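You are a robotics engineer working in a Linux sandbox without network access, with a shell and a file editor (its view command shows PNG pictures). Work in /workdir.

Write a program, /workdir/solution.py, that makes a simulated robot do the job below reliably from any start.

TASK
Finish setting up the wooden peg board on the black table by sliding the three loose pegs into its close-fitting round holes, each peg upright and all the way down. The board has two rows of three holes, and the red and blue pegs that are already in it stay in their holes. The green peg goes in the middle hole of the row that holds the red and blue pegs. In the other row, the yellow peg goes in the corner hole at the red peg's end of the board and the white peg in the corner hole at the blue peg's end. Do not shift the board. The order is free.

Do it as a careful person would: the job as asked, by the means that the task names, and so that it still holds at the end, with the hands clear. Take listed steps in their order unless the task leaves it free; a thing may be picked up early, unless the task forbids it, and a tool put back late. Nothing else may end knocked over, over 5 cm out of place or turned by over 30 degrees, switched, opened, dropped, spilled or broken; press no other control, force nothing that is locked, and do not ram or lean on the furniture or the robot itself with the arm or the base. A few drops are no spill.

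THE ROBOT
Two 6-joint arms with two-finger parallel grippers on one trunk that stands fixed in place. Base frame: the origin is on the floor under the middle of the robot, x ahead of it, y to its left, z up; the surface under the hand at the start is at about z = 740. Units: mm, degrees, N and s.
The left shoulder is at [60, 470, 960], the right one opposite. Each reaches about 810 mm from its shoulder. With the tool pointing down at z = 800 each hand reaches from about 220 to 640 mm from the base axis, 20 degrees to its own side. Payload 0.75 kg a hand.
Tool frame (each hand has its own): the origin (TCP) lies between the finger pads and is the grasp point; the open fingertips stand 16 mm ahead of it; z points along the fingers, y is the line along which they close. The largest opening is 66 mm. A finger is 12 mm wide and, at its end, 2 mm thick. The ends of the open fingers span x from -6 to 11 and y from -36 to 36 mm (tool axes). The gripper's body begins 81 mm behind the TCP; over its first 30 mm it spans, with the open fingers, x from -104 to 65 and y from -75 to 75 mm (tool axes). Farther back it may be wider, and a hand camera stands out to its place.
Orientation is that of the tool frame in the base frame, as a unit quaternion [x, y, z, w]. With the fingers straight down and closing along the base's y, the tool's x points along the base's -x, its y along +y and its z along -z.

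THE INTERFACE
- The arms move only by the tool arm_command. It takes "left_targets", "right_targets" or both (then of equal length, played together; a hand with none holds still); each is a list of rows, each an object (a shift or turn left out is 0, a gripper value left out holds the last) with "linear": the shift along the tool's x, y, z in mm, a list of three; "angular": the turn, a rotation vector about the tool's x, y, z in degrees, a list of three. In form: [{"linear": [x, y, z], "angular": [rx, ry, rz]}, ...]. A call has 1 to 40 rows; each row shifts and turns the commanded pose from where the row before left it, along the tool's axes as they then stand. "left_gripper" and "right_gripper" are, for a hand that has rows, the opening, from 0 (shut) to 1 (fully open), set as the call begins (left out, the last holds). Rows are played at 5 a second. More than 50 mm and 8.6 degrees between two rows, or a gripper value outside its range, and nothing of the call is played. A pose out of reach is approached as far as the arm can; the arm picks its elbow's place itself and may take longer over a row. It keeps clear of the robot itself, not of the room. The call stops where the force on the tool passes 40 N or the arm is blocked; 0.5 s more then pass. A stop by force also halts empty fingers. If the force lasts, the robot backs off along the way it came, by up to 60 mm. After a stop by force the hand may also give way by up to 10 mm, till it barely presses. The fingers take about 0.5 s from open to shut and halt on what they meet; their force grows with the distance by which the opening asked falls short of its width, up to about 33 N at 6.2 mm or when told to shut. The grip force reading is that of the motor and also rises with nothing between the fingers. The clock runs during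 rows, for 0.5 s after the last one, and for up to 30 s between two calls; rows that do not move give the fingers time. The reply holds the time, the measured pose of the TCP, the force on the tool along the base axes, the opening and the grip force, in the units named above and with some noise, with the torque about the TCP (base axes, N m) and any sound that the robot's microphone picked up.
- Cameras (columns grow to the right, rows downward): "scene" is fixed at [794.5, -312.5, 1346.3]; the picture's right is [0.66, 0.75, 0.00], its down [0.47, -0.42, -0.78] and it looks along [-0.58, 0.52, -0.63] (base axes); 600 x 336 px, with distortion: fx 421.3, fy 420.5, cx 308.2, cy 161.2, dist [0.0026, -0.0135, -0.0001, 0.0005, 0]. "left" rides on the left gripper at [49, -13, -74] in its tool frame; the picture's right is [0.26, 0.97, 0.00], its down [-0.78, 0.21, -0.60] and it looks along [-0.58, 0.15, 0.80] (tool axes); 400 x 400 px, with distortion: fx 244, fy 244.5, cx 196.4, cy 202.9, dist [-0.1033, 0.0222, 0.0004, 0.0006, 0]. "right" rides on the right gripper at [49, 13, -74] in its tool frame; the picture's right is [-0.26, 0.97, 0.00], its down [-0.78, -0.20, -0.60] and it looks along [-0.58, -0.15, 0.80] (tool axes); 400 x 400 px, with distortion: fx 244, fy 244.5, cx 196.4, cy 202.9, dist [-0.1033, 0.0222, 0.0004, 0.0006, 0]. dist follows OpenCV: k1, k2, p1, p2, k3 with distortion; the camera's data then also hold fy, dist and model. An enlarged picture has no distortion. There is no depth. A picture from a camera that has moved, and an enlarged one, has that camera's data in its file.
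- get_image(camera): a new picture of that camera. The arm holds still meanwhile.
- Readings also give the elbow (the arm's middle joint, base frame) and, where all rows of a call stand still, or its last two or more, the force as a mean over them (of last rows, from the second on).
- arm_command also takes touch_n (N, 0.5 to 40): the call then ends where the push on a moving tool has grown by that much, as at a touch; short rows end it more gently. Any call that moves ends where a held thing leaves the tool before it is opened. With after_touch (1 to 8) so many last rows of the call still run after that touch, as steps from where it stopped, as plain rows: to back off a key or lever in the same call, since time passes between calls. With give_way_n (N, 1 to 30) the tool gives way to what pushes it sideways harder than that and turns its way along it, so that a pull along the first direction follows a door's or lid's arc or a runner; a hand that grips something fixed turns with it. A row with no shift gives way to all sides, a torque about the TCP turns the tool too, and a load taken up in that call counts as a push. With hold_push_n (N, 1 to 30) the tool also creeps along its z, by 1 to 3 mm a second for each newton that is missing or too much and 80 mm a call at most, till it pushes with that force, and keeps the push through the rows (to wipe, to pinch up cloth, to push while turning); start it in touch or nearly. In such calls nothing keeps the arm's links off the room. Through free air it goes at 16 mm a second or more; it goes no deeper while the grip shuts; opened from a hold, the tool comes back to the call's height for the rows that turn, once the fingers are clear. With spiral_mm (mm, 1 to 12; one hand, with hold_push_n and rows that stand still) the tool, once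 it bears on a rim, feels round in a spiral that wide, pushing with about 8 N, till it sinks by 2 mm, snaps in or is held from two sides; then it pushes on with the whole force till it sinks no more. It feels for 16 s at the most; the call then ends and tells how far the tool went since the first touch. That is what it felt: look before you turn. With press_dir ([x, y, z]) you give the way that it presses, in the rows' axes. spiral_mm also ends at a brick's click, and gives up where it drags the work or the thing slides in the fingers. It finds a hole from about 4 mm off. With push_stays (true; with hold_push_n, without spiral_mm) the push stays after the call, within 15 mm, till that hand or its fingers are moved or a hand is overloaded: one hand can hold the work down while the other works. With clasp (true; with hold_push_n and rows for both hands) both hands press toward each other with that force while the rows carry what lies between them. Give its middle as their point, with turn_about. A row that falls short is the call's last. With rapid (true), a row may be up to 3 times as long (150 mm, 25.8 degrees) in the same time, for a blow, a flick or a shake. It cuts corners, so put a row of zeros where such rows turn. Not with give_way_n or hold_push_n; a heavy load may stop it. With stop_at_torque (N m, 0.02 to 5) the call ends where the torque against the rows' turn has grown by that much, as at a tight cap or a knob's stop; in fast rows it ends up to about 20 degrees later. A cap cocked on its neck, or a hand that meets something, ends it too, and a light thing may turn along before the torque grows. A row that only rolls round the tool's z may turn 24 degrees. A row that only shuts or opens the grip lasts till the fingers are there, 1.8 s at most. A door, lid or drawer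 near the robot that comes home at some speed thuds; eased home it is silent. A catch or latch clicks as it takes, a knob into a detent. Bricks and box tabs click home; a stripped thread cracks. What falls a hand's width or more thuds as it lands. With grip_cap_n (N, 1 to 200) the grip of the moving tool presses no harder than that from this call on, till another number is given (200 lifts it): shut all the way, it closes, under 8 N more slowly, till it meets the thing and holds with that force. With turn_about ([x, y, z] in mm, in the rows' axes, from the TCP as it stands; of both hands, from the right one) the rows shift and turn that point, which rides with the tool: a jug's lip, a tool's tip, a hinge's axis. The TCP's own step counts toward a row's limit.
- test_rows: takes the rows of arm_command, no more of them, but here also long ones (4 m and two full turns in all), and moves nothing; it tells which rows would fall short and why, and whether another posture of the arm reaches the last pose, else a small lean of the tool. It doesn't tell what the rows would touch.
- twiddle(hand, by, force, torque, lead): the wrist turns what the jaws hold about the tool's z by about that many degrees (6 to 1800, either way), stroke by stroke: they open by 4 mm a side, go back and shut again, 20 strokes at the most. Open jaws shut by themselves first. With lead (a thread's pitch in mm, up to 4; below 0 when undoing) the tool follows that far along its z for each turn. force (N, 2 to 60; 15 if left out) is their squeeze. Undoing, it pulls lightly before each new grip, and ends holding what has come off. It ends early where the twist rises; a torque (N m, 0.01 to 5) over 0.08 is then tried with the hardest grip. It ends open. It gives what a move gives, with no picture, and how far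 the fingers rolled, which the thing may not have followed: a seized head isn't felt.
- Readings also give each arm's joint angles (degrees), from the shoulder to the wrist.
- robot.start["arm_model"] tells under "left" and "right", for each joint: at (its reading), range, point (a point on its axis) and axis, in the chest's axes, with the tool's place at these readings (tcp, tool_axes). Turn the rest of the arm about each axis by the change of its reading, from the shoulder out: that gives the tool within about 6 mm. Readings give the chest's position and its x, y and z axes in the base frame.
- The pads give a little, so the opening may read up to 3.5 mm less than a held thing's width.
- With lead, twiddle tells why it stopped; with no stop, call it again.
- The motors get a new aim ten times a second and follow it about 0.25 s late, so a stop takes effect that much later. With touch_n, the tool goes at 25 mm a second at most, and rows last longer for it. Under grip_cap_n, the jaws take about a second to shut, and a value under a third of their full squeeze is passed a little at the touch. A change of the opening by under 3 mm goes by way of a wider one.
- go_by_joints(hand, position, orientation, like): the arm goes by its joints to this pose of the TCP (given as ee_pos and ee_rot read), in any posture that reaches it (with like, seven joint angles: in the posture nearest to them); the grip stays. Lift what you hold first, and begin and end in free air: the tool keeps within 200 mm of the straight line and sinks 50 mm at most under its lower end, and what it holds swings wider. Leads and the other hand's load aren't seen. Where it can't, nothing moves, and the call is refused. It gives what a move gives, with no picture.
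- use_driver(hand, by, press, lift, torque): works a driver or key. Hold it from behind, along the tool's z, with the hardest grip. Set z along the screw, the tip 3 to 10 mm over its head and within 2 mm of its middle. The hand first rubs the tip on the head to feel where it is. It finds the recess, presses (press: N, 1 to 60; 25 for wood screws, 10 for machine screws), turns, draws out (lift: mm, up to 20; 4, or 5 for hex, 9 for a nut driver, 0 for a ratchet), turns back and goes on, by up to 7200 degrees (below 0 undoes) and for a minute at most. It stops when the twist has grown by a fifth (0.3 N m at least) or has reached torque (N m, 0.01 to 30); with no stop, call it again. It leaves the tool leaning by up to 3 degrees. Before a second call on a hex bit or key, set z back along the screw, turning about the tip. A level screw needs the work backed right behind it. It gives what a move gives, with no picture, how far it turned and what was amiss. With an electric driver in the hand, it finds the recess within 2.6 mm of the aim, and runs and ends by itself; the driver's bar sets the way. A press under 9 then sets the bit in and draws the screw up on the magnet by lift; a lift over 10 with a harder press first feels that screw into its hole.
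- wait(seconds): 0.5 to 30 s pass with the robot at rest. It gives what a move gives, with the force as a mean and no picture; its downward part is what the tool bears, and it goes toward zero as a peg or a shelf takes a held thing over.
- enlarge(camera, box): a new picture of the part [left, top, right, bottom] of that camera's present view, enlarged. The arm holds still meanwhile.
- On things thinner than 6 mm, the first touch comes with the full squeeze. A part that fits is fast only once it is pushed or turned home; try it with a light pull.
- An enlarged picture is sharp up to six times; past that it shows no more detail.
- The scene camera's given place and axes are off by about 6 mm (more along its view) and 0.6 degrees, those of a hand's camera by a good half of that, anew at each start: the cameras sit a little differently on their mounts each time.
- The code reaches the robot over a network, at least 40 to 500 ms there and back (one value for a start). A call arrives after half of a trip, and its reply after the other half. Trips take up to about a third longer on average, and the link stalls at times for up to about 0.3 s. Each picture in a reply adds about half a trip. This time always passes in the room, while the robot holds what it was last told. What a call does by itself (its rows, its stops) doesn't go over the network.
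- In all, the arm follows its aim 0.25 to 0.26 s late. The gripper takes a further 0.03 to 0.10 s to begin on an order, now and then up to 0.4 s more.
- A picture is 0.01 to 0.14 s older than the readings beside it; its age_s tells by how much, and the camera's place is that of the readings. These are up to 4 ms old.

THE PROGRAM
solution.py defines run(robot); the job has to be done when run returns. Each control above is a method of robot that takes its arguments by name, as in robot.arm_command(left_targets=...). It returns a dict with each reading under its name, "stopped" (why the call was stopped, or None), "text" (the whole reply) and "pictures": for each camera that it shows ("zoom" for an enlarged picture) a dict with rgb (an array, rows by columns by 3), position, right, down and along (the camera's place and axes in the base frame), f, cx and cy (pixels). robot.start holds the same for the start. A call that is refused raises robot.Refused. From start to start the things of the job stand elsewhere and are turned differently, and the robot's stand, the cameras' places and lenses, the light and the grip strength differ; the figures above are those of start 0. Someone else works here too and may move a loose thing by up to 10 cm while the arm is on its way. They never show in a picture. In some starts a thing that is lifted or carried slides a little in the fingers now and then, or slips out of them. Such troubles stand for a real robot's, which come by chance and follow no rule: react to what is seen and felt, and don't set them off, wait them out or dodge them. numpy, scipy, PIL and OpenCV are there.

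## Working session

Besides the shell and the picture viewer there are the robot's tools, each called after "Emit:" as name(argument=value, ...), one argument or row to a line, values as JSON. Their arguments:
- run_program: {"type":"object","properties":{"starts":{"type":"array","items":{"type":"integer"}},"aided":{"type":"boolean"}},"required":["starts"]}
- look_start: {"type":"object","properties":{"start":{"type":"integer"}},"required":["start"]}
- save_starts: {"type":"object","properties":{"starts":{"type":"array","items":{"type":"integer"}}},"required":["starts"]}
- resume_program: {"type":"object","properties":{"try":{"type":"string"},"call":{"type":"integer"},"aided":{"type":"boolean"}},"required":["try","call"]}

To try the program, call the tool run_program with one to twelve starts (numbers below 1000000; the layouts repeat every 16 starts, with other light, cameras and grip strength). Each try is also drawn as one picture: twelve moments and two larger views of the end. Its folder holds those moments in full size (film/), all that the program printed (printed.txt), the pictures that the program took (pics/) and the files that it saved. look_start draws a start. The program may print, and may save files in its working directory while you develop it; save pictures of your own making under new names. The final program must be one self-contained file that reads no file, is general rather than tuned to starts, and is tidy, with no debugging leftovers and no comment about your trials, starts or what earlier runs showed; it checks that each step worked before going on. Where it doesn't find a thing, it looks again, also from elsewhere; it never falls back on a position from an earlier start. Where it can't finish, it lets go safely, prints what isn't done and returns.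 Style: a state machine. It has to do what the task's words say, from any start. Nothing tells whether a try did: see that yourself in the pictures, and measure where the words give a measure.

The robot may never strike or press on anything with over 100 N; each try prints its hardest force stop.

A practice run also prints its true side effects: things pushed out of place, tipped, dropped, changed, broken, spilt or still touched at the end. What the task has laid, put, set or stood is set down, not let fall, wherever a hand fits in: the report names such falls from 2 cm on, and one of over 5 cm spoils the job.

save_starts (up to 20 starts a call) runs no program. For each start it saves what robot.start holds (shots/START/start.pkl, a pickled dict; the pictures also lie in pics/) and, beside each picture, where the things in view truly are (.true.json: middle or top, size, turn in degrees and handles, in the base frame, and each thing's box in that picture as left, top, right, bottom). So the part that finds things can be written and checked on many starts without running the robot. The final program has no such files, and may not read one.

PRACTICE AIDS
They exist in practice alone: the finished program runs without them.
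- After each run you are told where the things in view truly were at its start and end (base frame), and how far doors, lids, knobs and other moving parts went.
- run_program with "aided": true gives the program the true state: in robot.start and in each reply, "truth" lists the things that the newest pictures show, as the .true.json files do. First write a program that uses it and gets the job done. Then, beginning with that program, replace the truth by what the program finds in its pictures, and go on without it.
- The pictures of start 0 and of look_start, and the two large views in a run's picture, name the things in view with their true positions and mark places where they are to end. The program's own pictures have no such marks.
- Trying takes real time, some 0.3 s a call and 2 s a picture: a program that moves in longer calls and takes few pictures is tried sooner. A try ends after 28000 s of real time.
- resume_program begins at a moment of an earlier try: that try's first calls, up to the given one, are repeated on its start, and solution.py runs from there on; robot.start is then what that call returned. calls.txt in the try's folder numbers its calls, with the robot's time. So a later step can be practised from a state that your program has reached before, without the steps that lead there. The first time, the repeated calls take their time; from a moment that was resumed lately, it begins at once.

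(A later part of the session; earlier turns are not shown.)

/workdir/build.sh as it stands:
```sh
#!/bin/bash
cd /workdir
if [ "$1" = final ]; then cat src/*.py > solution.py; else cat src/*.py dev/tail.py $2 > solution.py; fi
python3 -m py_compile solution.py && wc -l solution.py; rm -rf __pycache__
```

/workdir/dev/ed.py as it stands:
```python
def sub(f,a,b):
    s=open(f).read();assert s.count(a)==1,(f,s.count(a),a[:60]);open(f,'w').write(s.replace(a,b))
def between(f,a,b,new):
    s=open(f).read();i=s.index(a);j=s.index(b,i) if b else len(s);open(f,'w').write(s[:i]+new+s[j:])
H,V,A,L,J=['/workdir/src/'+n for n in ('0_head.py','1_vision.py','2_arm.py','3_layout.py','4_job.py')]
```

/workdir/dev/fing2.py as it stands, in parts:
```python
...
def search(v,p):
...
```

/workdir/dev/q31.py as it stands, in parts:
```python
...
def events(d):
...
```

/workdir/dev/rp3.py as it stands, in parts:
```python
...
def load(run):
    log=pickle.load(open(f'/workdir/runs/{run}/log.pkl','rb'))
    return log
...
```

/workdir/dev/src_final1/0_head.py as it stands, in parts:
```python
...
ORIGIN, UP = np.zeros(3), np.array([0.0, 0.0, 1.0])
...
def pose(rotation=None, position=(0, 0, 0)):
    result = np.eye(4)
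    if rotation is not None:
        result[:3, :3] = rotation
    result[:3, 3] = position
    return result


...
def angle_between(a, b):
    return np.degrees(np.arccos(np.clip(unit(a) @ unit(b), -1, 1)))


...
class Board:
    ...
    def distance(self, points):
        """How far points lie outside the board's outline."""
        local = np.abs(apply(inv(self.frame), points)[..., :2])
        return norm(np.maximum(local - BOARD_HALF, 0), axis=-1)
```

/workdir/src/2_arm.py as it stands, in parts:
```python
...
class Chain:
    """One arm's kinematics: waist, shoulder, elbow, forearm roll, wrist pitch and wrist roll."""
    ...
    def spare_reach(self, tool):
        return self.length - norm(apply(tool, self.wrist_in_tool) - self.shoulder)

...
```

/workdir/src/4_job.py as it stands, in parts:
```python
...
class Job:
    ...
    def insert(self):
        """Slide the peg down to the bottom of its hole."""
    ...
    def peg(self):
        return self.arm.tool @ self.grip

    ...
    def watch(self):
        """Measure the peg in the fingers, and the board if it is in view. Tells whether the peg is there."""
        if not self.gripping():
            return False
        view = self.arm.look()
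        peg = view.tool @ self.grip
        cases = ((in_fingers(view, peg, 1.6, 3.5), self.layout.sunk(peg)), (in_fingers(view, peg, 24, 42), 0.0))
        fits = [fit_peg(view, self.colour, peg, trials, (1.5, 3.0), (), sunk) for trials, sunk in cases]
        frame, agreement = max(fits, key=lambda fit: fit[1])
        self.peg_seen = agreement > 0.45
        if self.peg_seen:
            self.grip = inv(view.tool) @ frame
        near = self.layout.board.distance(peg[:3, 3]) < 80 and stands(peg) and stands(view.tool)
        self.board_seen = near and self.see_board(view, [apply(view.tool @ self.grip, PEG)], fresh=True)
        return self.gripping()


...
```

Emit:
run_program(
  starts=[300007,584992,661729,526898,572163,522500,440645,626518,819367,905000,961033,569370],
)

```text
start 300007: the program ran to its end; ended at 265 s after 121 calls; force stops 0; side effects: none; picture: runs/036_start300007/film.png
truly, at the start (base frame, mm): wooden peg middle [408.0, -194.0, 770.0], turned -33.0 degrees; back middle hole top [354.0, 40.0, 746.0], turned -90.0 degrees; wooden peg middle [350.0, 170.0, 770.0], turned -90.0 degrees; front left hole top [306.0, 88.0, 746.0], turned -90.0 degrees; wooden peg middle [289.0, -81.0, 770.0], turned 70.0 degrees; front right hole top [306.0, -8.0, 746.0], turned -90.0 degrees; wooden peg middle [354.0, -8.0, 776.0], turned -90.0 degrees; peg board middle [330.0, 40.0, 753.0], turned -90.0 degrees; wooden peg middle [354.0, 88.0, 776.0], turned -90.0 degrees; tumbler middle [595.0, 30.0, 786.0], turned -90.0 degrees; lid middle [730.0, 30.0, 900.0], turned -60.0 degrees; travel mug middle [730.0, 30.0, 816.0], turned -60.0 degrees
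truly, at the end (base frame, mm): wooden peg middle [354.0, 40.0, 776.0], turned -8.0 degrees; back middle hole top [354.0, 40.0, 746.0], turned -90.0 degrees; wooden peg middle [307.0, 89.0, 776.0], turned -96.0 degrees; front left hole top [307.0, 88.0, 746.0], turned -90.0 degrees; wooden peg middle [307.0, -7.0, 776.0], turned 61.0 degrees; front right hole top [306.0, -8.0, 746.0], turned -90.0 degrees; foam ball middle [626.0, -501.0, 772.0], turned -87.0 degrees; wooden peg middle [355.0, 88.0, 776.0], turned -90.0 degrees; second target rod middle [702.0, -496.0, 774.0], turned to 0.0 degrees (shut 0.0, open 8.0)
truly, parts that move: second target rod turns from 0 (shut) to 8 (open) degrees: 0 at the start, 0 to 0 on the way, 0 at the end
SiAGLcaeIR iAGLcaeIR iiAGLcaeIR iF | calls 121 pics 39 t 265 real 254

start 584992: the program ran to its end; ended at 191 s after 101 calls; force stops 0; side effects: none; picture: runs/036_start584992/film.png
truly, at the start (base frame, mm): wooden peg middle [518.0, -67.0, 770.0], turned -159.0 degrees; back middle hole top [448.0, 50.0, 746.0], turned -90.0 degrees; wooden peg middle [444.0, 180.0, 770.0], turned -90.0 degrees; front left hole top [400.0, 98.0, 746.0], turned -90.0 degrees; wooden peg middle [416.0, -88.0, 770.0], turned 5.0 degrees; front right hole top [400.0, 2.0, 746.0], turned -90.0 degrees; wooden peg middle [448.0, 98.0, 776.0], turned -90.0 degrees; peg board middle [424.0, 50.0, 753.0], turned -90.0 degrees; wooden peg middle [448.0, 2.0, 776.0], turned -90.0 degrees; tumbler middle [595.0, 130.0, 786.0], turned -90.0 degrees; lid middle [730.0, 130.0, 900.0], turned -60.0 degrees
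truly, at the end (base frame, mm): wooden peg middle [448.0, 50.0, 776.0], turned -124.0 degrees; back middle hole top [448.0, 50.0, 746.0], turned -90.0 degrees; wooden peg middle [399.0, 98.0, 776.0], turned -97.0 degrees; front left hole top [400.0, 98.0, 746.0], turned -90.0 degrees; wooden peg middle [400.0, 2.0, 776.0], turned 13.0 degrees; front right hole top [400.0, 2.0, 746.0], turned -90.0 degrees; foam ball middle [626.0, -401.0, 772.0], turned -87.0 degrees; foam ball middle [658.0, -592.0, 773.0], turned -75.0 degrees; spare ball middle [690.0, 493.0, 775.0], turned -90.0 degrees; wooden peg middle [448.0, 98.0, 776.0], turned -90.0 degrees; spare ball middle [684.0, 566.0, 775.0], turned -90.0 degrees; second target rod middle [702.0, -396.0, 774.0], turned to 0.0 degrees (shut 0.0, open 8.0)
truly, parts that move: second target rod turns from 0 (shut) to 8 (open) degrees: 0 at the start, 0 to 0 on the way, 0 at the end; first target rod turns from 0 (shut) to 8 (open) degrees: -0 at the start, -0 to -0 on the way, -0 at the end
SiAGLcaeIR iAGLcaeIR iiAGLcaeIR iF | calls 101 pics 36 t 191 real 206

start 661729: the program ran to its end; ended at 200 s after 97 calls; force stops 0; side effects: none; picture: runs/036_start661729/film.png
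truly, at the start (base frame, mm): wooden peg middle [419.0, 27.0, 770.0], turned -164.0 degrees; back middle hole top [354.0, 114.0, 746.0], turned -90.0 degrees; wooden peg middle [350.0, 244.0, 770.0], turned -90.0 degrees; front left hole top [306.0, 162.0, 746.0], turned -90.0 degrees; wooden peg middle [288.0, -39.0, 770.0], turned -47.0 degrees; front right hole top [306.0, 66.0, 746.0], turned -90.0 degrees; wooden peg middle [354.0, 162.0, 776.0], turned -90.0 degrees; peg board middle [330.0, 114.0, 753.0], turned -90.0 degrees; wooden peg middle [354.0, 66.0, 776.0], turned -90.0 degrees; tumbler middle [595.0, 80.0, 786.0], turned -90.0 degrees; lid middle [730.0, 80.0, 900.0], turned -60.0 degrees
truly, at the end (base frame, mm): wooden peg middle [354.0, 114.0, 776.0], turned -166.0 degrees; back middle hole top [354.0, 114.0, 746.0], turned -90.0 degrees; wooden peg middle [306.0, 162.0, 776.0], turned -104.0 degrees; front left hole top [306.0, 162.0, 746.0], turned -90.0 degrees; wooden peg middle [306.0, 66.0, 776.0], turned -31.0 degrees; front right hole top [306.0, 66.0, 746.0], turned -90.0 degrees; wooden peg middle [354.0, 162.0, 776.0], turned -90.0 degrees; foam ball middle [626.0, -451.0, 772.0], turned -87.0 degrees; peg board middle [330.0, 114.0, 753.0], turned -90.0 degrees; second target rod middle [702.0, -446.0, 774.0], turned to 0.0 degrees (shut 0.0, open 8.0); foam ball middle [658.0, -642.0, 773.0], turned -75.0 degrees; wooden peg middle [354.0, 66.0, 776.0], turned -90.0 degrees
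truly, parts that move: second target rod turns from 0 (shut) to 8 (open) degrees: 0 at the start, 0 to 0 on the way, 0 at the end
SiAGLcaeIR iAGLcaeIR iAGLcaeIR iF | calls 97 pics 34 t 200 real 210

start 526898: the program ran to its end; ended at 263 s after 131 calls; force stops 0; side effects: none; picture: runs/036_start526898/film.png
truly, at the start (base frame, mm): wooden peg middle [467.0, -34.0, 770.0], turned -145.0 degrees; back middle hole top [354.0, 95.0, 746.0], turned -90.0 degrees; wooden peg middle [350.0, 225.0, 770.0], turned -90.0 degrees; front left hole top [306.0, 143.0, 746.0], turned -90.0 degrees; wooden peg middle [294.0, -59.0, 770.0], turned -25.0 degrees; front right hole top [306.0, 47.0, 746.0], turned -90.0 degrees; wooden peg middle [354.0, 47.0, 776.0], turned -90.0 degrees; wooden peg middle [354.0, 143.0, 776.0], turned -90.0 degrees; peg board middle [330.0, 95.0, 753.0], turned -90.0 degrees; tumbler middle [595.0, 80.0, 786.0], turned -90.0 degrees; lid middle [730.0, 80.0, 900.0], turned -60.0 degrees; spare ball middle [690.0, 443.0, 775.0], turned -90.0 degrees; travel mug middle [730.0, 80.0, 816.0], turned -60.0 degrees; spare ball middle [684.0, 516.0, 775.0], turned -90.0 degrees
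truly, at the end (base frame, mm): wooden peg middle [354.0, 95.0, 776.0], turned -149.0 degrees; back middle hole top [354.0, 95.0, 746.0], turned -90.0 degrees; wooden peg middle [306.0, 142.0, 776.0], turned -98.0 degrees; front left hole top [306.0, 143.0, 746.0], turned -90.0 degrees; wooden peg middle [307.0, 46.0, 776.0], turned -15.0 degrees; front right hole top [306.0, 47.0, 746.0], turned -90.0 degrees; foam ball middle [626.0, -451.0, 772.0], turned -87.0 degrees; wooden peg middle [354.0, 143.0, 776.0], turned -90.0 degrees; peg board middle [330.0, 95.0, 753.0], turned -90.0 degrees; second target rod middle [702.0, -446.0, 774.0], turned to 0.0 degrees (shut 0.0, open 8.0); foam ball middle [658.0, -642.0, 773.0], turned -75.0 degrees
truly, parts that move: second target rod turns from 0 (shut) to 8 (open) degrees: 0 at the start, 0 to 0 on the way, 0 at the end
SiAGLcaLcaeIR iAGLcaeIR iAGLcaeIR iF | calls 131 pics 40 t 263 real 257

start 572163: the program ran to its end; ended at 280 s after 121 calls; force stops 0; side effects: none; picture: runs/036_start572163/film.png
truly, at the start (base frame, mm): wooden peg middle [433.0, -97.0, 770.0], turned -120.0 degrees; back middle hole top [304.0, 70.0, 746.0], turned -90.0 degrees; wooden peg middle [300.0, 200.0, 770.0], turned -90.0 degrees; front left hole top [256.0, 118.0, 746.0], turned -90.0 degrees; wooden peg middle [282.0, -147.0, 770.0], turned 36.0 degrees; front right hole top [256.0, 22.0, 746.0], turned -90.0 degrees; wooden peg middle [304.0, 22.0, 776.0], turned -90.0 degrees; wooden peg middle [304.0, 118.0, 776.0], turned -90.0 degrees; peg board middle [280.0, 70.0, 753.0], turned -90.0 degrees; tumbler middle [545.0, 30.0, 786.0], turned -90.0 degrees; lid middle [680.0, 30.0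, 900.0], turned -60.0 degrees; travel mug middle [680.0, 30.0, 816.0], turned -60.0 degrees; spare ball middle [640.0, 393.0, 775.0], turned -90.0 degrees; spare ball middle [634.0, 466.0, 775.0], turned -90.0 degrees
truly, at the end (base frame, mm): wooden peg middle [304.0, 70.0, 776.0], turned -104.0 degrees; back middle hole top [304.0, 70.0, 746.0], turned -90.0 degrees; wooden peg middle [256.0, 118.0, 776.0], turned -88.0 degrees; front left hole top [256.0, 118.0, 746.0], turned -90.0 degrees; wooden peg middle [257.0, 22.0, 776.0], turned 13.0 degrees; front right hole top [256.0, 22.0, 746.0], turned -90.0 degrees; foam ball middle [576.0, -501.0, 772.0], turned -87.0 degrees; spare ball middle [634.0, 466.0, 775.0], turned -90.0 degrees; spare ball middle [640.0, 393.0, 775.0], turned -90.0 degrees; second target rod middle [652.0, -496.0, 774.0], turned to 0.0 degrees (shut 0.0, open 8.0); wooden peg middle [304.0, 118.0, 776.0], turned -90.0 degrees; foam ball middle [608.0, -692.0, 773.0], turned -75.0 degrees; spare ball middle [703.0, 463.0, 775.0], turned -90.0 degrees; ball tray middle [700.0, 430.0, 757.0], turned -88.0 degrees
truly, parts that move: second target rod turns from 0 (shut) to 8 (open) degrees: 0 at the start, 0 to 0 on the way, 0 at the end
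SiAGLcaeIR iAGLcaeIR iiAGLcaeIR iF | calls 121 pics 40 t 280 real 263

start 522500: the program ran to its end; ended at 217 s after 100 calls; force stops 0; side effects: none; picture: runs/036_start522500/film.png
truly, at the start (base frame, mm): wooden peg middle [490.0, -180.0, 770.0], turned -149.0 degrees; back middle hole top [404.0, -84.0, 746.0], turned -90.0 degrees; wooden peg middle [400.0, 46.0, 770.0], turned -90.0 degrees; front left hole top [356.0, -36.0, 746.0], turned -90.0 degrees; wooden peg middle [378.0, -347.0, 770.0], turned -168.0 degrees; front right hole top [356.0, -132.0, 746.0], turned -90.0 degrees; wooden peg middle [404.0, -36.0, 776.0], turned -90.0 degrees; wooden peg middle [404.0, -132.0, 776.0], turned -90.0 degrees; peg board middle [380.0, -84.0, 753.0], turned -90.0 degrees; foam ball middle [676.0, -501.0, 772.0], turned -87.0 degrees; second target rod middle [752.0, -496.0, 774.0], turned to 0.0 degrees (shut 0.0, open 8.0)
truly, at the end (base frame, mm): wooden peg middle [404.0, -84.0, 776.0], turned -140.0 degrees; back middle hole top [404.0, -84.0, 746.0], turned -90.0 degrees; wooden peg middle [357.0, -35.0, 776.0], turned -93.0 degrees; front left hole top [356.0, -35.0, 746.0], turned -90.0 degrees; wooden peg middle [356.0, -132.0, 776.0], turned -139.0 degrees; front right hole top [356.0, -131.0, 746.0], turned -90.0 degrees; wooden peg middle [404.0, -132.0, 776.0], turned -90.0 degrees; foam ball middle [676.0, -501.0, 772.0], turned -87.0 degrees; peg board middle [380.0, -83.0, 753.0], turned -90.0 degrees
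truly, parts that move: second target rod turns from 0 (shut) to 8 (open) degrees: 0 at the start, 0 to 0 on the way, 0 at the end
SiAGLcaeIR iAGLcaeIR iAGLcaeIR iF | calls 100 pics 35 t 217 real 222

start 440645: the program ran to its end; ended at 222 s after 112 calls; force stops 0; side effects: none; picture: runs/036_start440645/film.png
truly, at the start (base frame, mm): wooden peg middle [461.0, -72.0, 770.0], turned -151.0 degrees; back middle hole top [354.0, 71.0, 746.0], turned -90.0 degrees; wooden peg middle [350.0, 201.0, 770.0], turned -90.0 degrees; front left hole top [306.0, 119.0, 746.0], turned -90.0 degrees; wooden peg middle [332.0, -37.0, 770.0], turned -43.0 degrees; front right hole top [306.0, 23.0, 746.0], turned -90.0 degrees; wooden peg middle [354.0, 23.0, 776.0], turned -90.0 degrees; wooden peg middle [354.0, 119.0, 776.0], turned -90.0 degrees; peg board middle [330.0, 71.0, 753.0], turned -90.0 degrees; tumbler middle [595.0, 80.0, 786.0], turned -90.0 degrees; lid middle [730.0, 80.0, 900.0], turned -60.0 degrees; travel mug middle [730.0, 80.0, 816.0], turned -60.0 degrees
truly, at the end (base frame, mm): wooden peg middle [354.0, 70.0, 776.0], turned -121.0 degrees; back middle hole top [354.0, 71.0, 746.0], turned -90.0 degrees; wooden peg middle [306.0, 119.0, 776.0], turned -98.0 degrees; front left hole top [306.0, 119.0, 746.0], turned -90.0 degrees; wooden peg middle [306.0, 23.0, 776.0], turned -49.0 degrees; front right hole top [306.0, 23.0, 746.0], turned -90.0 degrees; foam ball middle [626.0, -451.0, 772.0], turned -87.0 degrees; wooden peg middle [354.0, 119.0, 776.0], turned -90.0 degrees; spare ball middle [684.0, 516.0, 775.0], turned -90.0 degrees; spare ball middle [690.0, 443.0, 775.0], turned -90.0 degrees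; second target rod middle [702.0, -446.0, 774.0], turned to 0.0 degrees (shut 0.0, open 8.0); foam ball middle [658.0, -642.0, 773.0], turned -75.0 degrees
truly, parts that move: second target rod turns from 0 (shut) to 8 (open) degrees: 0 at the start, 0 to 0 on the way, 0 at the end
SiAGLcaeIR iAGLcaeLcaeIR iiAGLcaeIR iF | calls 112 pics 41 t 222 real 225

start 626518: the program ran to its end; ended at 187 s after 100 calls; force stops 0; side effects: none; picture: runs/036_start626518/film.png
truly, at the start (base frame, mm): wooden peg middle [338.0, -146.0, 770.0], turned -150.0 degrees; back middle hole top [304.0, 45.0, 746.0], turned -90.0 degrees; wooden peg middle [300.0, 175.0, 770.0], turned -90.0 degrees; front left hole top [256.0, 93.0, 746.0], turned -90.0 degrees; wooden peg middle [257.0, -199.0, 770.0], turned 9.0 degrees; front right hole top [256.0, -3.0, 746.0], turned -90.0 degrees; wooden peg middle [304.0, 93.0, 776.0], turned -90.0 degrees; wooden peg middle [304.0, -3.0, 776.0], turned -90.0 degrees; peg board middle [280.0, 45.0, 753.0], turned -90.0 degrees; tumbler middle [545.0, 80.0, 786.0], turned -90.0 degrees; lid middle [680.0, 80.0, 900.0], turned -60.0 degrees; travel mug middle [680.0, 80.0, 816.0], turned -60.0 degrees
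truly, at the end (base frame, mm): wooden peg middle [304.0, 44.0, 776.0], turned -142.0 degrees; back middle hole top [304.0, 44.0, 746.0], turned -90.0 degrees; wooden peg middle [256.0, 92.0, 776.0], turned -130.0 degrees; front left hole top [256.0, 92.0, 746.0], turned -90.0 degrees; wooden peg middle [257.0, -4.0, 776.0], turned 3.0 degrees; front right hole top [256.0, -4.0, 746.0], turned -90.0 degrees; foam ball middle [576.0, -451.0, 772.0], turned -87.0 degrees; second target rod middle [652.0, -446.0, 774.0], turned to 0.0 degrees (shut 0.0, open 8.0); foam ball middle [608.0, -642.0, 773.0], turned -75.0 degrees; wooden peg middle [304.0, 92.0, 776.0], turned -90.0 degrees; fifth target rod middle [667.0, -627.0, 774.0], turned to 0.0 degrees (shut 0.0, open 8.0)
truly, parts that move: second target rod turns from 0 (shut) to 8 (open) degrees: 0 at the start, 0 to 0 on the way, 0 at the end; fifth target rod turns from 0 (shut) to 8 (open) degrees: 0 at the start, 0 to 0 on the way, 0 at the end
SiAGLcaeIR iAGLcaeIR iiAGLcaeIR iF | calls 100 pics 39 t 187 real 202

start 819367: the program ran to its end; ended at 295 s after 145 calls; force stops 0; side effects: none; picture: runs/036_start819367/film.png
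truly, at the start (base frame, mm): wooden peg middle [408.0, -194.0, 770.0], turned -33.0 degrees; back middle hole top [354.0, 40.0, 746.0], turned -90.0 degrees; wooden peg middle [350.0, 170.0, 770.0], turned -90.0 degrees; front left hole top [306.0, 88.0, 746.0], turned -90.0 degrees; wooden peg middle [289.0, -81.0, 770.0], turned 70.0 degrees; front right hole top [306.0, -8.0, 746.0], turned -90.0 degrees; wooden peg middle [354.0, 88.0, 776.0], turned -90.0 degrees; wooden peg middle [354.0, -8.0, 776.0], turned -90.0 degrees; peg board middle [330.0, 40.0, 753.0], turned -90.0 degrees; tumbler middle [595.0, 30.0, 786.0], turned -90.0 degrees
truly, at the end (base frame, mm): wooden peg middle [354.0, 40.0, 776.0], turned -7.0 degrees; back middle hole top [353.0, 40.0, 746.0], turned -90.0 degrees; wooden peg middle [306.0, 87.0, 776.0], turned -95.0 degrees; front left hole top [306.0, 88.0, 746.0], turned -90.0 degrees; wooden peg middle [305.0, -8.0, 776.0], turned 78.0 degrees; front right hole top [305.0, -8.0, 746.0], turned -90.0 degrees; foam ball middle [626.0, -501.0, 772.0], turned -87.0 degrees; spare ball middle [684.0, 466.0, 775.0], turned -90.0 degrees; wooden peg middle [354.0, 88.0, 776.0], turned -90.0 degrees; spare ball middle [690.0, 393.0, 775.0], turned -90.0 degrees; second target rod middle [702.0, -496.0, 774.0], turned to 0.0 degrees (shut 0.0, open 8.0)
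truly, parts that move: second target rod turns from 0 (shut) to 8 (open) degrees: 0 at the start, 0 to 0 on the way, 0 at the end
SiAGLcaeIR iAGLcaeLcaeIR iiAGLcaeIR iF | calls 145 pics 45 t 295 real 290

start 905000: the program ran to its end; ended at 198 s after 98 calls; force stops 0; side effects: none; picture: runs/036_start905000/film.png
truly, at the start (base frame, mm): wooden peg middle [479.0, 35.0, 770.0], turned -105.0 degrees; back middle hole top [354.0, 169.0, 746.0], turned -90.0 degrees; wooden peg middle [350.0, 299.0, 770.0], turned -90.0 degrees; front left hole top [306.0, 217.0, 746.0], turned -90.0 degrees; wooden peg middle [305.0, 48.0, 770.0], turned 89.0 degrees; front right hole top [306.0, 121.0, 746.0], turned -90.0 degrees; foam ball middle [658.0, -592.0, 773.0], turned -75.0 degrees; wooden peg middle [354.0, 217.0, 776.0], turned -90.0 degrees; foam ball middle [614.0, -788.0, 770.0], turned -53.0 degrees; foam ball middle [626.0, -401.0, 772.0], turned -87.0 degrees; fifth target rod middle [717.0, -577.0, 774.0], turned to 0.0 degrees (shut 0.0, open 8.0); peg board middle [330.0, 169.0, 753.0], turned -90.0 degrees; fourth target rod middle [697.0, -727.0, 772.0], turned to 0.0 degrees (shut 0.0, open 8.0); wooden peg middle [354.0, 121.0, 776.0], turned -90.0 degrees; foam ball middle [620.0, -877.0, 783.0], turned -57.0 degrees; second target rod middle [702.0, -396.0, 774.0], turned to 0.0 degrees (shut 0.0, open 8.0)
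truly, at the end (base frame, mm): wooden peg middle [355.0, 169.0, 776.0], turned -97.0 degrees; back middle hole top [354.0, 169.0, 746.0], turned -90.0 degrees; wooden peg middle [307.0, 217.0, 776.0], turned -106.0 degrees; front left hole top [306.0, 217.0, 746.0], turned -90.0 degrees; wooden peg middle [307.0, 121.0, 776.0], turned 94.0 degrees; front right hole top [307.0, 121.0, 746.0], turned -90.0 degrees; wooden peg middle [354.0, 217.0, 776.0], turned -90.0 degrees; peg board middle [330.0, 169.0, 753.0], turned -90.0 degrees; foam ball middle [626.0, -401.0, 772.0], turned -87.0 degrees; wooden peg middle [355.0, 121.0, 776.0], turned -90.0 degrees; foam ball middle [658.0, -592.0, 773.0], turned -75.0 degrees; second target rod middle [702.0, -396.0, 774.0], turned to 0.0 degrees (shut 0.0, open 8.0)
truly, parts that move: fifth target rod turns from 0 (shut) to 8 (open) degrees: 0 at the start, 0 to 0 on the way, 0 at the end; fourth target rod turns from 0 (shut) to 8 (open) degrees: 0 at the start, 0 to 0 on the way, 0 at the end; second target rod turns from 0 (shut) to 8 (open) degrees: 0 at the start, 0 to 0 on the way, 0 at the end
SiAGLcaeIR iAGLcaeIR iAGLcaeIR iF | calls 98 pics 36 t 198 real 197

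start 961033: the program ran to its end; ended at 212 s after 101 calls; force stops 0; side effects: none; picture: runs/036_start961033/film.png
truly, at the start (base frame, mm): wooden peg middle [459.0, -62.0, 770.0], turned -177.0 degrees; back middle hole top [354.0, 38.0, 746.0], turned -90.0 degrees; wooden peg middle [350.0, 168.0, 770.0], turned -90.0 degrees; front left hole top [306.0, 86.0, 746.0], turned -90.0 degrees; wooden peg middle [326.0, -206.0, 770.0], turned -60.0 degrees; front right hole top [306.0, -10.0, 746.0], turned -90.0 degrees; wooden peg middle [354.0, 86.0, 776.0], turned -90.0 degrees; wooden peg middle [354.0, -10.0, 776.0], turned -90.0 degrees; peg board middle [330.0, 38.0, 753.0], turned -90.0 degrees; tumbler middle [595.0, 80.0, 786.0], turned -90.0 degrees; lid middle [730.0, 80.0, 900.0], turned -60.0 degrees
truly, at the end (base frame, mm): wooden peg middle [354.0, 38.0, 776.0], turned -166.0 degrees; back middle hole top [354.0, 38.0, 746.0], turned -90.0 degrees; wooden peg middle [306.0, 86.0, 776.0], turned -101.0 degrees; front left hole top [306.0, 86.0, 746.0], turned -90.0 degrees; wooden peg middle [306.0, -9.0, 776.0], turned -49.0 degrees; front right hole top [306.0, -10.0, 746.0], turned -90.0 degrees; foam ball middle [626.0, -451.0, 772.0], turned -87.0 degrees; spare ball middle [690.0, 443.0, 775.0], turned -90.0 degrees; wooden peg middle [354.0, 86.0, 776.0], turned -90.0 degrees; second target rod middle [702.0, -446.0, 774.0], turned to 0.0 degrees (shut 0.0, open 8.0); foam ball middle [658.0, -642.0, 773.0], turned -75.0 degrees
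truly, parts that move: second target rod turns from 0 (shut) to 8 (open) degrees: 0 at the start, 0 to 0 on the way, 0 at the end
SiAGLcaeIR iAGLcaeIR iiAGLcaeIR iF | calls 101 pics 38 t 212 real 215

start 569370: the program ran to its end; ended at 208 s after 105 calls; force stops 0; side effects: none; picture: runs/036_start569370/film.png
truly, at the start (base frame, mm): wooden peg middle [429.0, -125.0, 770.0], turned 82.0 degrees; back middle hole top [363.0, 0.0, 746.0], turned -90.0 degrees; wooden peg middle [359.0, 130.0, 770.0], turned -90.0 degrees; front left hole top [315.0, 48.0, 746.0], turned -90.0 degrees; wooden peg middle [283.0, -153.0, 770.0], turned 180.0 degrees; front right hole top [315.0, -48.0, 746.0], turned -90.0 degrees; wooden peg middle [363.0, 48.0, 776.0], turned -90.0 degrees; wooden peg middle [363.0, -48.0, 776.0], turned -90.0 degrees; tumbler middle [545.0, 80.0, 786.0], turned -90.0 degrees; peg board middle [339.0, 0.0, 753.0], turned -90.0 degrees; lid middle [680.0, 80.0, 900.0], turned -60.0 degrees; travel mug middle [680.0, 80.0, 816.0], turned -60.0 degrees; spare ball middle [640.0, 443.0, 775.0], turned -90.0 degrees
truly, at the end (base frame, mm): wooden peg middle [363.0, 0.0, 776.0], turned 103.0 degrees; back middle hole top [363.0, 0.0, 746.0], turned -90.0 degrees; wooden peg middle [315.0, 48.0, 776.0], turned -100.0 degrees; front left hole top [315.0, 48.0, 746.0], turned -90.0 degrees; wooden peg middle [315.0, -48.0, 776.0], turned -173.0 degrees; front right hole top [315.0, -48.0, 746.0], turned -90.0 degrees; foam ball middle [576.0, -451.0, 772.0], turned -87.0 degrees; spare ball middle [640.0, 443.0, 775.0], turned -90.0 degrees; spare ball middle [634.0, 516.0, 775.0], turned -90.0 degrees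; second target rod middle [652.0, -446.0, 774.0], turned to 0.0 degrees (shut 0.0, open 8.0); foam ball middle [608.0, -642.0, 773.0], turned -75.0 degrees; spare ball middle [703.0, 513.0, 775.0], turned -90.0 degrees; fifth target rod middle [667.0, -627.0, 774.0], turned to 0.0 degrees (shut 0.0, open 8.0); ball tray middle [700.0, 480.0, 757.0], turned -88.0 degrees
truly, parts that move: second target rod turns from 0 (shut) to 8 (open) degrees: 0 at the start, 0 to 0 on the way, 0 at the end; fifth target rod turns from 0 (shut) to 8 (open) degrees: 0 at the start, 0 to 0 on the way, 0 at the end; first target rod turns from 0 (shut) to 8 (open) degrees: -0 at the start, -0 to -0 on the way, -0 at the end
SiAGLcaeIR iAGLcaeIR iiAGLcaeIR iF | calls 105 pics 39 t 208 real 210
```

```bash
cd /workdir; cat > dev/q32.py <<'EOF'
import glob,re,sys,pickle,numpy as np
sys.path.insert(0,'dev')
from q31 import *
for d in sorted(sum([glob.glob(f'runs/{r}_start*') for r in sys.argv[1:]],[])):
    L=open(d+'/trace.txt').read().splitlines()
    b=np.array([[float(x) for x in re.search(r' b (.*) tr ',l).group(1).split()] for l in L if ' ~ ' in l])
    log=pickle.load(open(d+'/log.pkl','rb')); start=log[0][1]
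    ch={s:Chain(start,s) for s in('left','right')}
    sp=[]
    for k,e in log:
        if k=='call' and 'left_ee_pos' in e['rep']:
            for s in ch: sp.append(ch[s].spare_reach(pose(Rotation.from_quat(e['rep'][s+'_ee_rot']).as_matrix(),e['rep'][s+'_ee_pos'])))
    ev=events(d)
    z=[v['rel'][2] for v in ev if v['state']=='carry']
    F=max(int(l.split('F')[-1]) for l in L if ' ~ ' in l)
    print(d[5:].ljust(16),'maxbias',np.abs(b).max(0),'minspare %.0f'%min(sp),'carry z min %.1f'%min(z),'trims',sum('~ trim' in l for l in L),'F',F)
EOF
python3 dev/q32.py 036; python3 dev/q31.py 036; grep -v "fit_\|find_board" runs/036_start526898/trace.txt | sed -n '/align green/,/enter green/p' | sed 's/  */ /g' | cut -c1-110 | head -50
```

```text
036_start300007  maxbias [0.1 0.3 0.5 0.3 0.4 0.2] minspare 46 carry z min 9.5 trims 20 F 20
036_start440645  maxbias [0.2 0.4 0.5 0.3 0.3 0.2] minspare 49 carry z min 15.6 trims 9 F 17
036_start522500  maxbias [0.2 0.4 0.7 0.3 0.3 0.3] minspare 23 carry z min 15.7 trims 10 F 20
036_start526898  maxbias [0.1 0.4 0.5 0.6 0.5 0.2] minspare 28 carry z min 15.3 trims 31 F 22
036_start569370  maxbias [0.2 0.3 0.5 0.1 0.3 0.2] minspare 53 carry z min 15.7 trims 11 F 16
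036_start572163  maxbias [0.2 0.3 0.6 0.4 0.4 0.4] minspare 36 carry z min 15.2 trims 20 F 23
036_start584992  maxbias [0.1 0.4 0.8 0.2 0.4 0.2] minspare 22 carry z min 6.5 trims 9 F 24
036_start626518  maxbias [0.1 0.3 0.6 0.3 0.3 0.3] minspare 58 carry z min 16.8 trims 4 F 15
036_start661729  maxbias [0.2 0.4 0.5 0.3 0.3 0.2] minspare 28 carry z min 16.1 trims 10 F 21
036_start819367  maxbias [0.2 0.3 0.7 0.3 0.4 0.3] minspare 36 carry z min 8.5 trims 36 F 16
036_start905000  maxbias [0.1 0.2 0.5 0.3 0.2 0.4] minspare 39 carry z min 14.6 trims 10 F 17
036_start961033  maxbias [0.1 0.4 0.6 0.2 0.3 0.3] minspare 43 carry z min 17.4 trims 8 F 17
036_start440645 wh v149 before [1.2 0.1 7.5] rim [-1.9 -0.6  1.2] tilt [ 1.0 -0.0] los [ 0.5 -0.0 -0.9]
036_start819367 wh v234 before [1.5 1.3 7.0] rim [-2.5 -0.5  0.6] tilt [5.4 1.5] los [ 0.5  0.0 -0.9]
[68] align green left tcp [354.3 89.6 835.8] w 17.5 grip [19.1 0. 47.8] 19.9
[70] ~ travel want [ 2.8 -0.7 -10.9] err [-0.1 0.3 2. ] [ 0.1 0.1 -0. ] b 0.0 -0.0 -0.2 0.1 -0.2 0.0 tr 1.16 F
[73] ~ trim want [ 0.8 -0.3 0. ] err [-0.4 -0.2 0.5] b 0.0 -0.0 -0.2 0.0 -0.3 0.0 tr 1.16 F3
[76] ~ trim want [0.6 0.2 0. ] err [1.3 0.2 0.3] b 0.0 -0.0 -0.2 0.0 -0.1 0.0 tr 1.16 F7
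[79] ~ trim want [-1.1 -0.2 0. ] err [-0.6 -0.5 -0.5] b 0.0 -0.0 -0.2 -0.1 -0.1 0.0 tr 1.16 F8
[82] ~ trim want [0.4 0.5 0. ] err [0.6 0.5 0.1] b 0.0 -0.0 -0.2 -0.1 -0.1 0.0 tr 1.16 F3
[84] ~ trim want [-0.6 -0.5 0. ] err [-0.8 -0.5 0. ] b 0.0 -0.0 -0.2 -0.2 -0.2 0.0 tr 1.16 F1
[87] ~ trim want [0.8 0.5 0. ] err [ 0.2 -0.3 0.3] b 0.0 -0.0 -0.2 -0.1 -0.2 0.0 tr 1.16 F0
[87] lift green left tcp [355.4 86.4 827.3] w 18.2 grip [20.7 -0.1 52.9] 19.9
[90] ~ slide want [ 0. 0. 13.5] err [-0.7 -0.2 -1.6] b 0.0 -0.1 -0.2 -0.1 -0.2 0.0 tr 1.20 F4
[90] decide green left tcp [354.4 87. 839.3] w 18.2 grip [20.8 -0.1 52.8] 19.9
[90] carry green left tcp [354.4 87. 839.3] w 18.2 grip [20.8 -0.1 52.8] 19.9
[94] ~ travel want [-3.1 0.7 1.5] err [-0.9 0.9 -0.1] [-0.2 -0. 0.2] b 0.1 -0.1 -0.3 -0.2 -0.2 0.2 tr 1.19 F4
[94] align green left tcp [353.8 90.3 840.3] w 17.6 grip [21. -0. 53.] 20.8
[97] ~ travel want [ 3.7 -2.3 -9.8] err [-0.2 0.1 0.9] [ 0. -0. -0.6] b 0.1 -0.0 -0.3 0.0 -0.3 0.2 tr 1.22 F8
[100] ~ trim want [ 0.6 -0.1 0. ] err [0.8 0.3 0.7] b 0.1 -0.0 -0.3 0.1 -0.2 0.2 tr 1.22 F2
[102] ~ trim want [-0.5 -0.3 0. ] err [0.7 0.2 0.2] b 0.1 -0.0 -0.3 0.2 -0.1 0.2 tr 1.22 F2
[105] ~ trim want [-0.6 -0.2 0. ] err [-1. -0.2 -0.5] b 0.1 -0.0 -0.3 0.2 -0.2 0.2 tr 1.22 F2
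[108] ~ trim want [0.8 0.2 0. ] err [ 0.3 -0.7 0.5] b 0.1 -0.0 -0.3 -0.2 -0.2 0.2 tr 1.22 F3
[111] ~ trim want [-0.1 0.7 0. ] err [ 0.2 -0.3 0.2] b 0.1 -0.0 -0.3 -0.2 -0.2 0.2 tr 1.22 F3
[114] ~ trim want [-0.2 0.5 0. ] err [0.1 0.2 0.1] b 0.1 -0.0 -0.3 -0.2 -0.2 0.2 tr 1.22 F2
[114] enter green left tcp [354.4 86.8 832.5] w 18.1 grip [21. 0.1 53.2] 21.0
```

```bash
cd /workdir; for r in 584992 819367; do sed -n '/lift green/,/align green/p' runs/036_start$r/trace.txt | sed 's/  */ /g' | cut -c1-130 | awk '!/fit_peg/ || (n++%2==0)' | head -24; echo; done
```

```text
[39] lift green right tcp [518.1 -68.2 791.1] w 17.6 grip [19.3 -0.1 44.7] 25.1
[42] ~ slide want [ 0. 0. 41.6] err [ 0.4 0.9 -1. ] b -0.0 -0.1 -0.3 0.1 0.0 0.1 tr 1.22 F3
[42] fit_peg v43 green [518.7 -67. 783.3] d[-0.5 -0.8 0.2] ax[ 0.1 -0.6] ag 0.91
[42] fit_board v43 [429.5 54. 769.6] n[-0. 0.1] yaw -2.7 ag 0.72
[42] fit_board v43 [432.9 62.4 757.3] n[1.8 1.2] yaw -3.1 ag 0.79
[42] find_board v43 None
[42] decide green right tcp [517.5 -67.8 840.3] w 17.6 grip [20.1 -0.4 44.1] 25.3
[42] carry green right tcp [517.5 -67.8 840.3] w 17.6 grip [20.1 -0.4 44.1] 25.3
[46] ~ travel want [41.9 79.6 -7.9] err [-1.6 -0.2 -0.9] [ 0.2 -0.1 -0.2] b -0.0 0.0 -0.5 0.1 0.0 0.1 tr 1.26 F12
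[46] fit_peg v52 green [497.9 20.7 783.1] d[-0.2 -0.1 0. ] ax[ 0. -0.4] ag 0.95
[46] fit_board v52 [429.8 65.3 767.9] n[ 0. -0.] yaw -2.9 ag 0.33
[46] fit_board v52 [427.1 55.2 776.9] n[-0.6 -1.7] yaw -2.5 ag 1.00
[49] ~ travel want [-5.8 57.1 11.4] err [-1.1 -1.2 -2. ] [ 0.3 -0.3 0. ] b 0.1 -0.1 -0.4 0.0 -0.1 0.2 tr 1.32 F24
[49] fit_peg v60 green [451.6 51.8 781.3] d[ 0.2 0.2 -0.2] ax[0.4 0.8] ag 0.86
[49] fit_board v60 [425.2 52.4 765.1] n[-0.4 -0.1] yaw -2.6 ag 1.00
[49] align green right tcp [450.5 50.4 831.1] w 17.6 grip [20.1 -0.4 44.4] 26.1

[43] lift green right tcp [ 405.3 -186. 793.3] w 17.3 grip [13.3 0.2 46.5] 15.1
[46] ~ slide want [ 0. 0. 39.] err [-0.7 0.1 1. ] b 0.0 -0.0 -0.0 0.3 -0.1 0.2 tr 1.06 F7
[46] fit_peg v43 green [ 404.2 -186.3 786.4] d[0.5 0.7 0.7] ax[-1.2 -1.9] ag 0.93
[46] decide green right tcp [ 404.3 -187.3 833.4] w 17.3 grip [12.3 0.4 46.1] 13.9
[46] carry green right tcp [ 404.3 -187.3 833.4] w 17.3 grip [12.3 0.4 46.1] 13.9
[50] ~ travel want [52.1 73.4 -1.7] err [-1.1 -0.4 0.2] [ 0. -0.4 0.2] b 0.1 -0.0 0.1 0.0 -0.3 0.3 tr 1.06 F7
[50] fit_peg v49 green [397.3 -97.6 784.7] d[ 0. 0. -0.1] ax[-0.1 -1.2] ag 0.95
[50] fit_board v49 [326.8 47.7 766. ] n[-0.3 -0. ] yaw 2.2 ag 0.32
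[50] fit_board v49 [318.1 52.5 757.8] n[-0.4 1.6] yaw 3.8 ag 0.91
[54] ~ travel want [59.3 67.7 -3.6] err [-2.1 0.1 -0.9] [ 0. -0.2 0.2] b 0.1 0.1 -0.2 -0.0 -0.1 0.2 tr 1.11 F12
[54] fit_peg v57 green [385. -8.5 783.4] d[-0.1 -0. -0.2] ax[ 0.9 -1.1] ag 0.90
[54] fit_board v57 [321.4 46.3 774.8] n[-0. -0.] yaw 3.4 ag 0.91
[57] ~ travel want [28.8 20.4 9.9] err [ 1. -0.8 -0.6] [-0. 0.2 0.2] b 0.1 0.0 -0.1 0.0 -0.1 0.1 tr 1.07 F15
[57] fit_peg v64 green [385.5 27.3 783.7] d[-0. -0. -0.1] ax[ 0.7 -0.6] ag 0.91
[57] fit_board v64 [323.6 46.1 765.6] n[ 0.9 -1. ] yaw 3.5 ag 1.00
[60] ~ travel want [-4.5 43.3 -1. ] err [-2.7 -0.1 -3.3] [ 0.2 -0.3 -0. ] b 0.1 -0.0 -0.4 -0.0 0.0 0.2 tr 1.08 F11
[60] fit_peg v71 green [346.7 44.7 780.3] d[ 0.3 0.3 -0.7] ax[0.9 1. ] ag 0.70
[60] fit_board v71 [325.2 47.2 765.4] n[ 0. -0.2] yaw 3.5 ag 1.00
[60] align green right tcp [347.1 44.8 829.4] w 17.3 grip [12.2 0.4 47.2] 15.6
```

```bash
cd /workdir; sed -n '/^def fit_board/,/^def [a-z_]*(/p' src/1_vision.py; cat > dev/q33.py <<'EOF'
import glob,re,sys,pickle,numpy as np
sys.path.insert(0,'dev')
from q31 import *
rows=[]
for d in sorted(sum([glob.glob(f'runs/{r}_start*') for r in sys.argv[1:]],[])):
    for v in events(d):
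        if v['bag']>0.65:
            rows.append((v['board'].distance(v['peg'][:3,3]),v['bag'],v['board'].frame[2,3]-766,angle_between(v['board'].frame[:3,2],UP),v['state']=='carry' or v['state']=='lift',d,v['id']))
a=np.array([r[:5] for r in rows],float)
for lo,hi in((0,0.01),(0.01,15),(15,30),(30,45),(45,60),(60,90)):
    m=(a[:,0]>=lo)&(a[:,0]<hi)&(a[:,4]>0)
    print(lo,hi,m.sum(),'ag',np.percentile(a[m,1],[0,10,50])*100,'|dz|',np.percentile(abs(a[m,2]),[50,90,99,100]),'tilt',np.percentile(a[m,3],[50,90,100]))
for r in rows:
    if abs(r[2])>5: print('%.0f %.2f %.1f %.1f'%r[:4],r[5][5:],r[6])
EOF
python3 dev/q33.py 021 025 027 028 030 035 036
```

```text
def fit_board(view, board, filled, others, doubt):
    """Refine the board's pose on its edges. Returns it with the share of them that agrees."""
    brightness, shade = view.smooth[..., :2].mean(axis=2), 60 * np.log(view.smooth[..., 0] + 10)
    prior = (board.frame, ORIGIN, doubt)
    scale = min(view.scale_at(board.frame[:3, 3]), view.focal[0] / 100)
    for reach in (4, 4, 2.5, 1.5, 0, 0):
        search, image = max(scale * reach, 2), shade if reach else brightness
        points, tangents, weights, width = board_edges(view, board, filled, fine=not reach)
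        pixels, normals = view.normals(apply(board.frame, points), tangents @ board.frame[:3, :3].T)
        hidden = view.hidden([*standing_bodies(board, filled), *others], int(search / 2) + 2)
        weights = weights * view.contains(pixels) * (view.sample(hidden, pixels) < 0.5)
        outer, offsets = edge_profiles(view, image, pixels, normals, search)
        inner = edge_profiles(view, image, pixels - width[:, None] * normals, normals, search)[0]
        offset, strength = steepest(-(outer + inner) / 2, offsets)
        frame, miss = fit_pose(view, board.frame, points, normals, pixels + offset[:, None] * normals,
                               weights * (strength > 5), max(search / 2.5, 0.7), prior)
        board = board.moved(frame)
    return board, weights @ ((strength > 5) & (np.abs(miss) < 1.0)) / max(weights.sum(), 50)


def peg_in_hole(view, board, hole, colour, filled):
0 0.01 236 ag [71.9 91.5 97.8] |dz| [0.5 2.0 4.1 4.7] tilt [0.2 0.9 4.7]
0.01 15 43 ag [ 87.9  94.8 100.0] |dz| [0.6 6.3 9.0 9.2] tilt [0.3 1.0 1.5]
15 30 28 ag [ 92.0  97.5 100.0] |dz| [ 1.2  7.9 10.8 10.9] tilt [0.4 1.4 2.0]
30 45 15 ag [88.1 89.5 96.4] |dz| [1.1 2.5 4.0 4.3] tilt [0.2 0.4 0.5]
45 60 64 ag [65.8 86.1 94.7] |dz| [1.2 3.0 4.0 4.5] tilt [0.4 1.2 2.9]
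60 90 28 ag [72.6 77.0 93.3] |dz| [2.2 8.6 9.3 9.3] tilt [0.9 2.4 2.9]
77 0.99 -8.0 1.7 027_start482311 45
13 0.97 6.7 0.4 027_start482311 53
68 0.88 -9.3 1.0 028_start128874 39
23 0.98 8.4 0.4 028_start128874 47
65 0.77 -6.1 1.5 028_start812400 45
22 0.94 7.7 1.0 028_start812400 54
80 0.91 -8.6 1.5 030_start300007 49
14 0.93 8.7 0.1 030_start300007 57
65 0.76 -7.3 2.4 035_start16 49
23 1.00 10.5 2.0 035_start16 58
65 0.73 -5.2 1.4 035_start300000 57
21 1.00 7.4 1.1 035_start300000 66
80 0.96 -5.9 0.8 035_start300007 49
14 0.93 7.5 0.2 035_start300007 57
84 0.94 -9.2 1.6 036_start300007 49
13 0.88 9.2 0.1 036_start300007 57
65 0.79 -8.7 2.2 036_start584992 43
22 1.00 10.9 1.8 036_start584992 52
83 0.91 -8.2 1.7 036_start819367 49
10 0.91 8.8 0.0 036_start819367 57
```

```bash
cd /workdir; cat > /tmp/e3.py <<'EOF'
exec(open('dev/ed.py').read())
sub(J, "self.layout.board.distance(peg[:3, 3]) < 80", "self.layout.board.distance(peg[:3, 3]) < 55")
EOF
python3 /tmp/e3.py; ./build.sh dev; cat dev/x_drop.py
```

```text
1531 solution.py

_dropped = set(); _carry = Job.carry
_rng = None
def _dropcarry(self):
    global _rng
    if _rng is None: _rng = np.random.default_rng(int(abs(self.robot.start["left_ee_pos"][0] * 10 + self.robot.start["pictures"]["scene"]["rgb"][100, 100, 0])))
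    if self.colour in _DROP and self.colour not in _dropped:
        _dropped.add(self.colour); arm = self.arm
        way = self.layout.route(np.append(self.peg()[:2, 3], CARRY_Z), np.append(self.layout.board.mouth(self.colour)[:2], CARRY_Z), self.colour)
        step = (way[1] - way[0]) * _rng.uniform(0.1, 0.4)
        d = unit(step) * min(norm(step), 40)
        if norm(step - d) > 3: arm.travel(shifted(arm.tool, step - d), stride=12)
        here = arm.chain.forward(arm.aim)[0]
        aims = [arm.chain.solve(shifted(here, d * k), arm.aim) for k in (0.33, 0.66, 1)]
        for _ in range(50):
            want = here @ pose(turn(24 * heading(_rng.uniform(0, 360))))
            if arm.chain.spare_reach(want) > 55 and arm.chain.posture(want) is not None: break
        tilt = arm.chain.solve(want, arm.aim)
        try:
            arm._play([tilt]); arm._play([a + tilt - arm.chain.solve(here, arm.aim) for a in aims], **{f"{arm.side}_gripper": 0.42})
        except Interrupted: pass
        arm.set_opening(0)
        _say("DROPPED at", self.peg()[:3, 3])
        raise Interrupted("test drop")
    return _carry(self)
Job.carry = _dropcarry
_DROP = ("green", "white")
```

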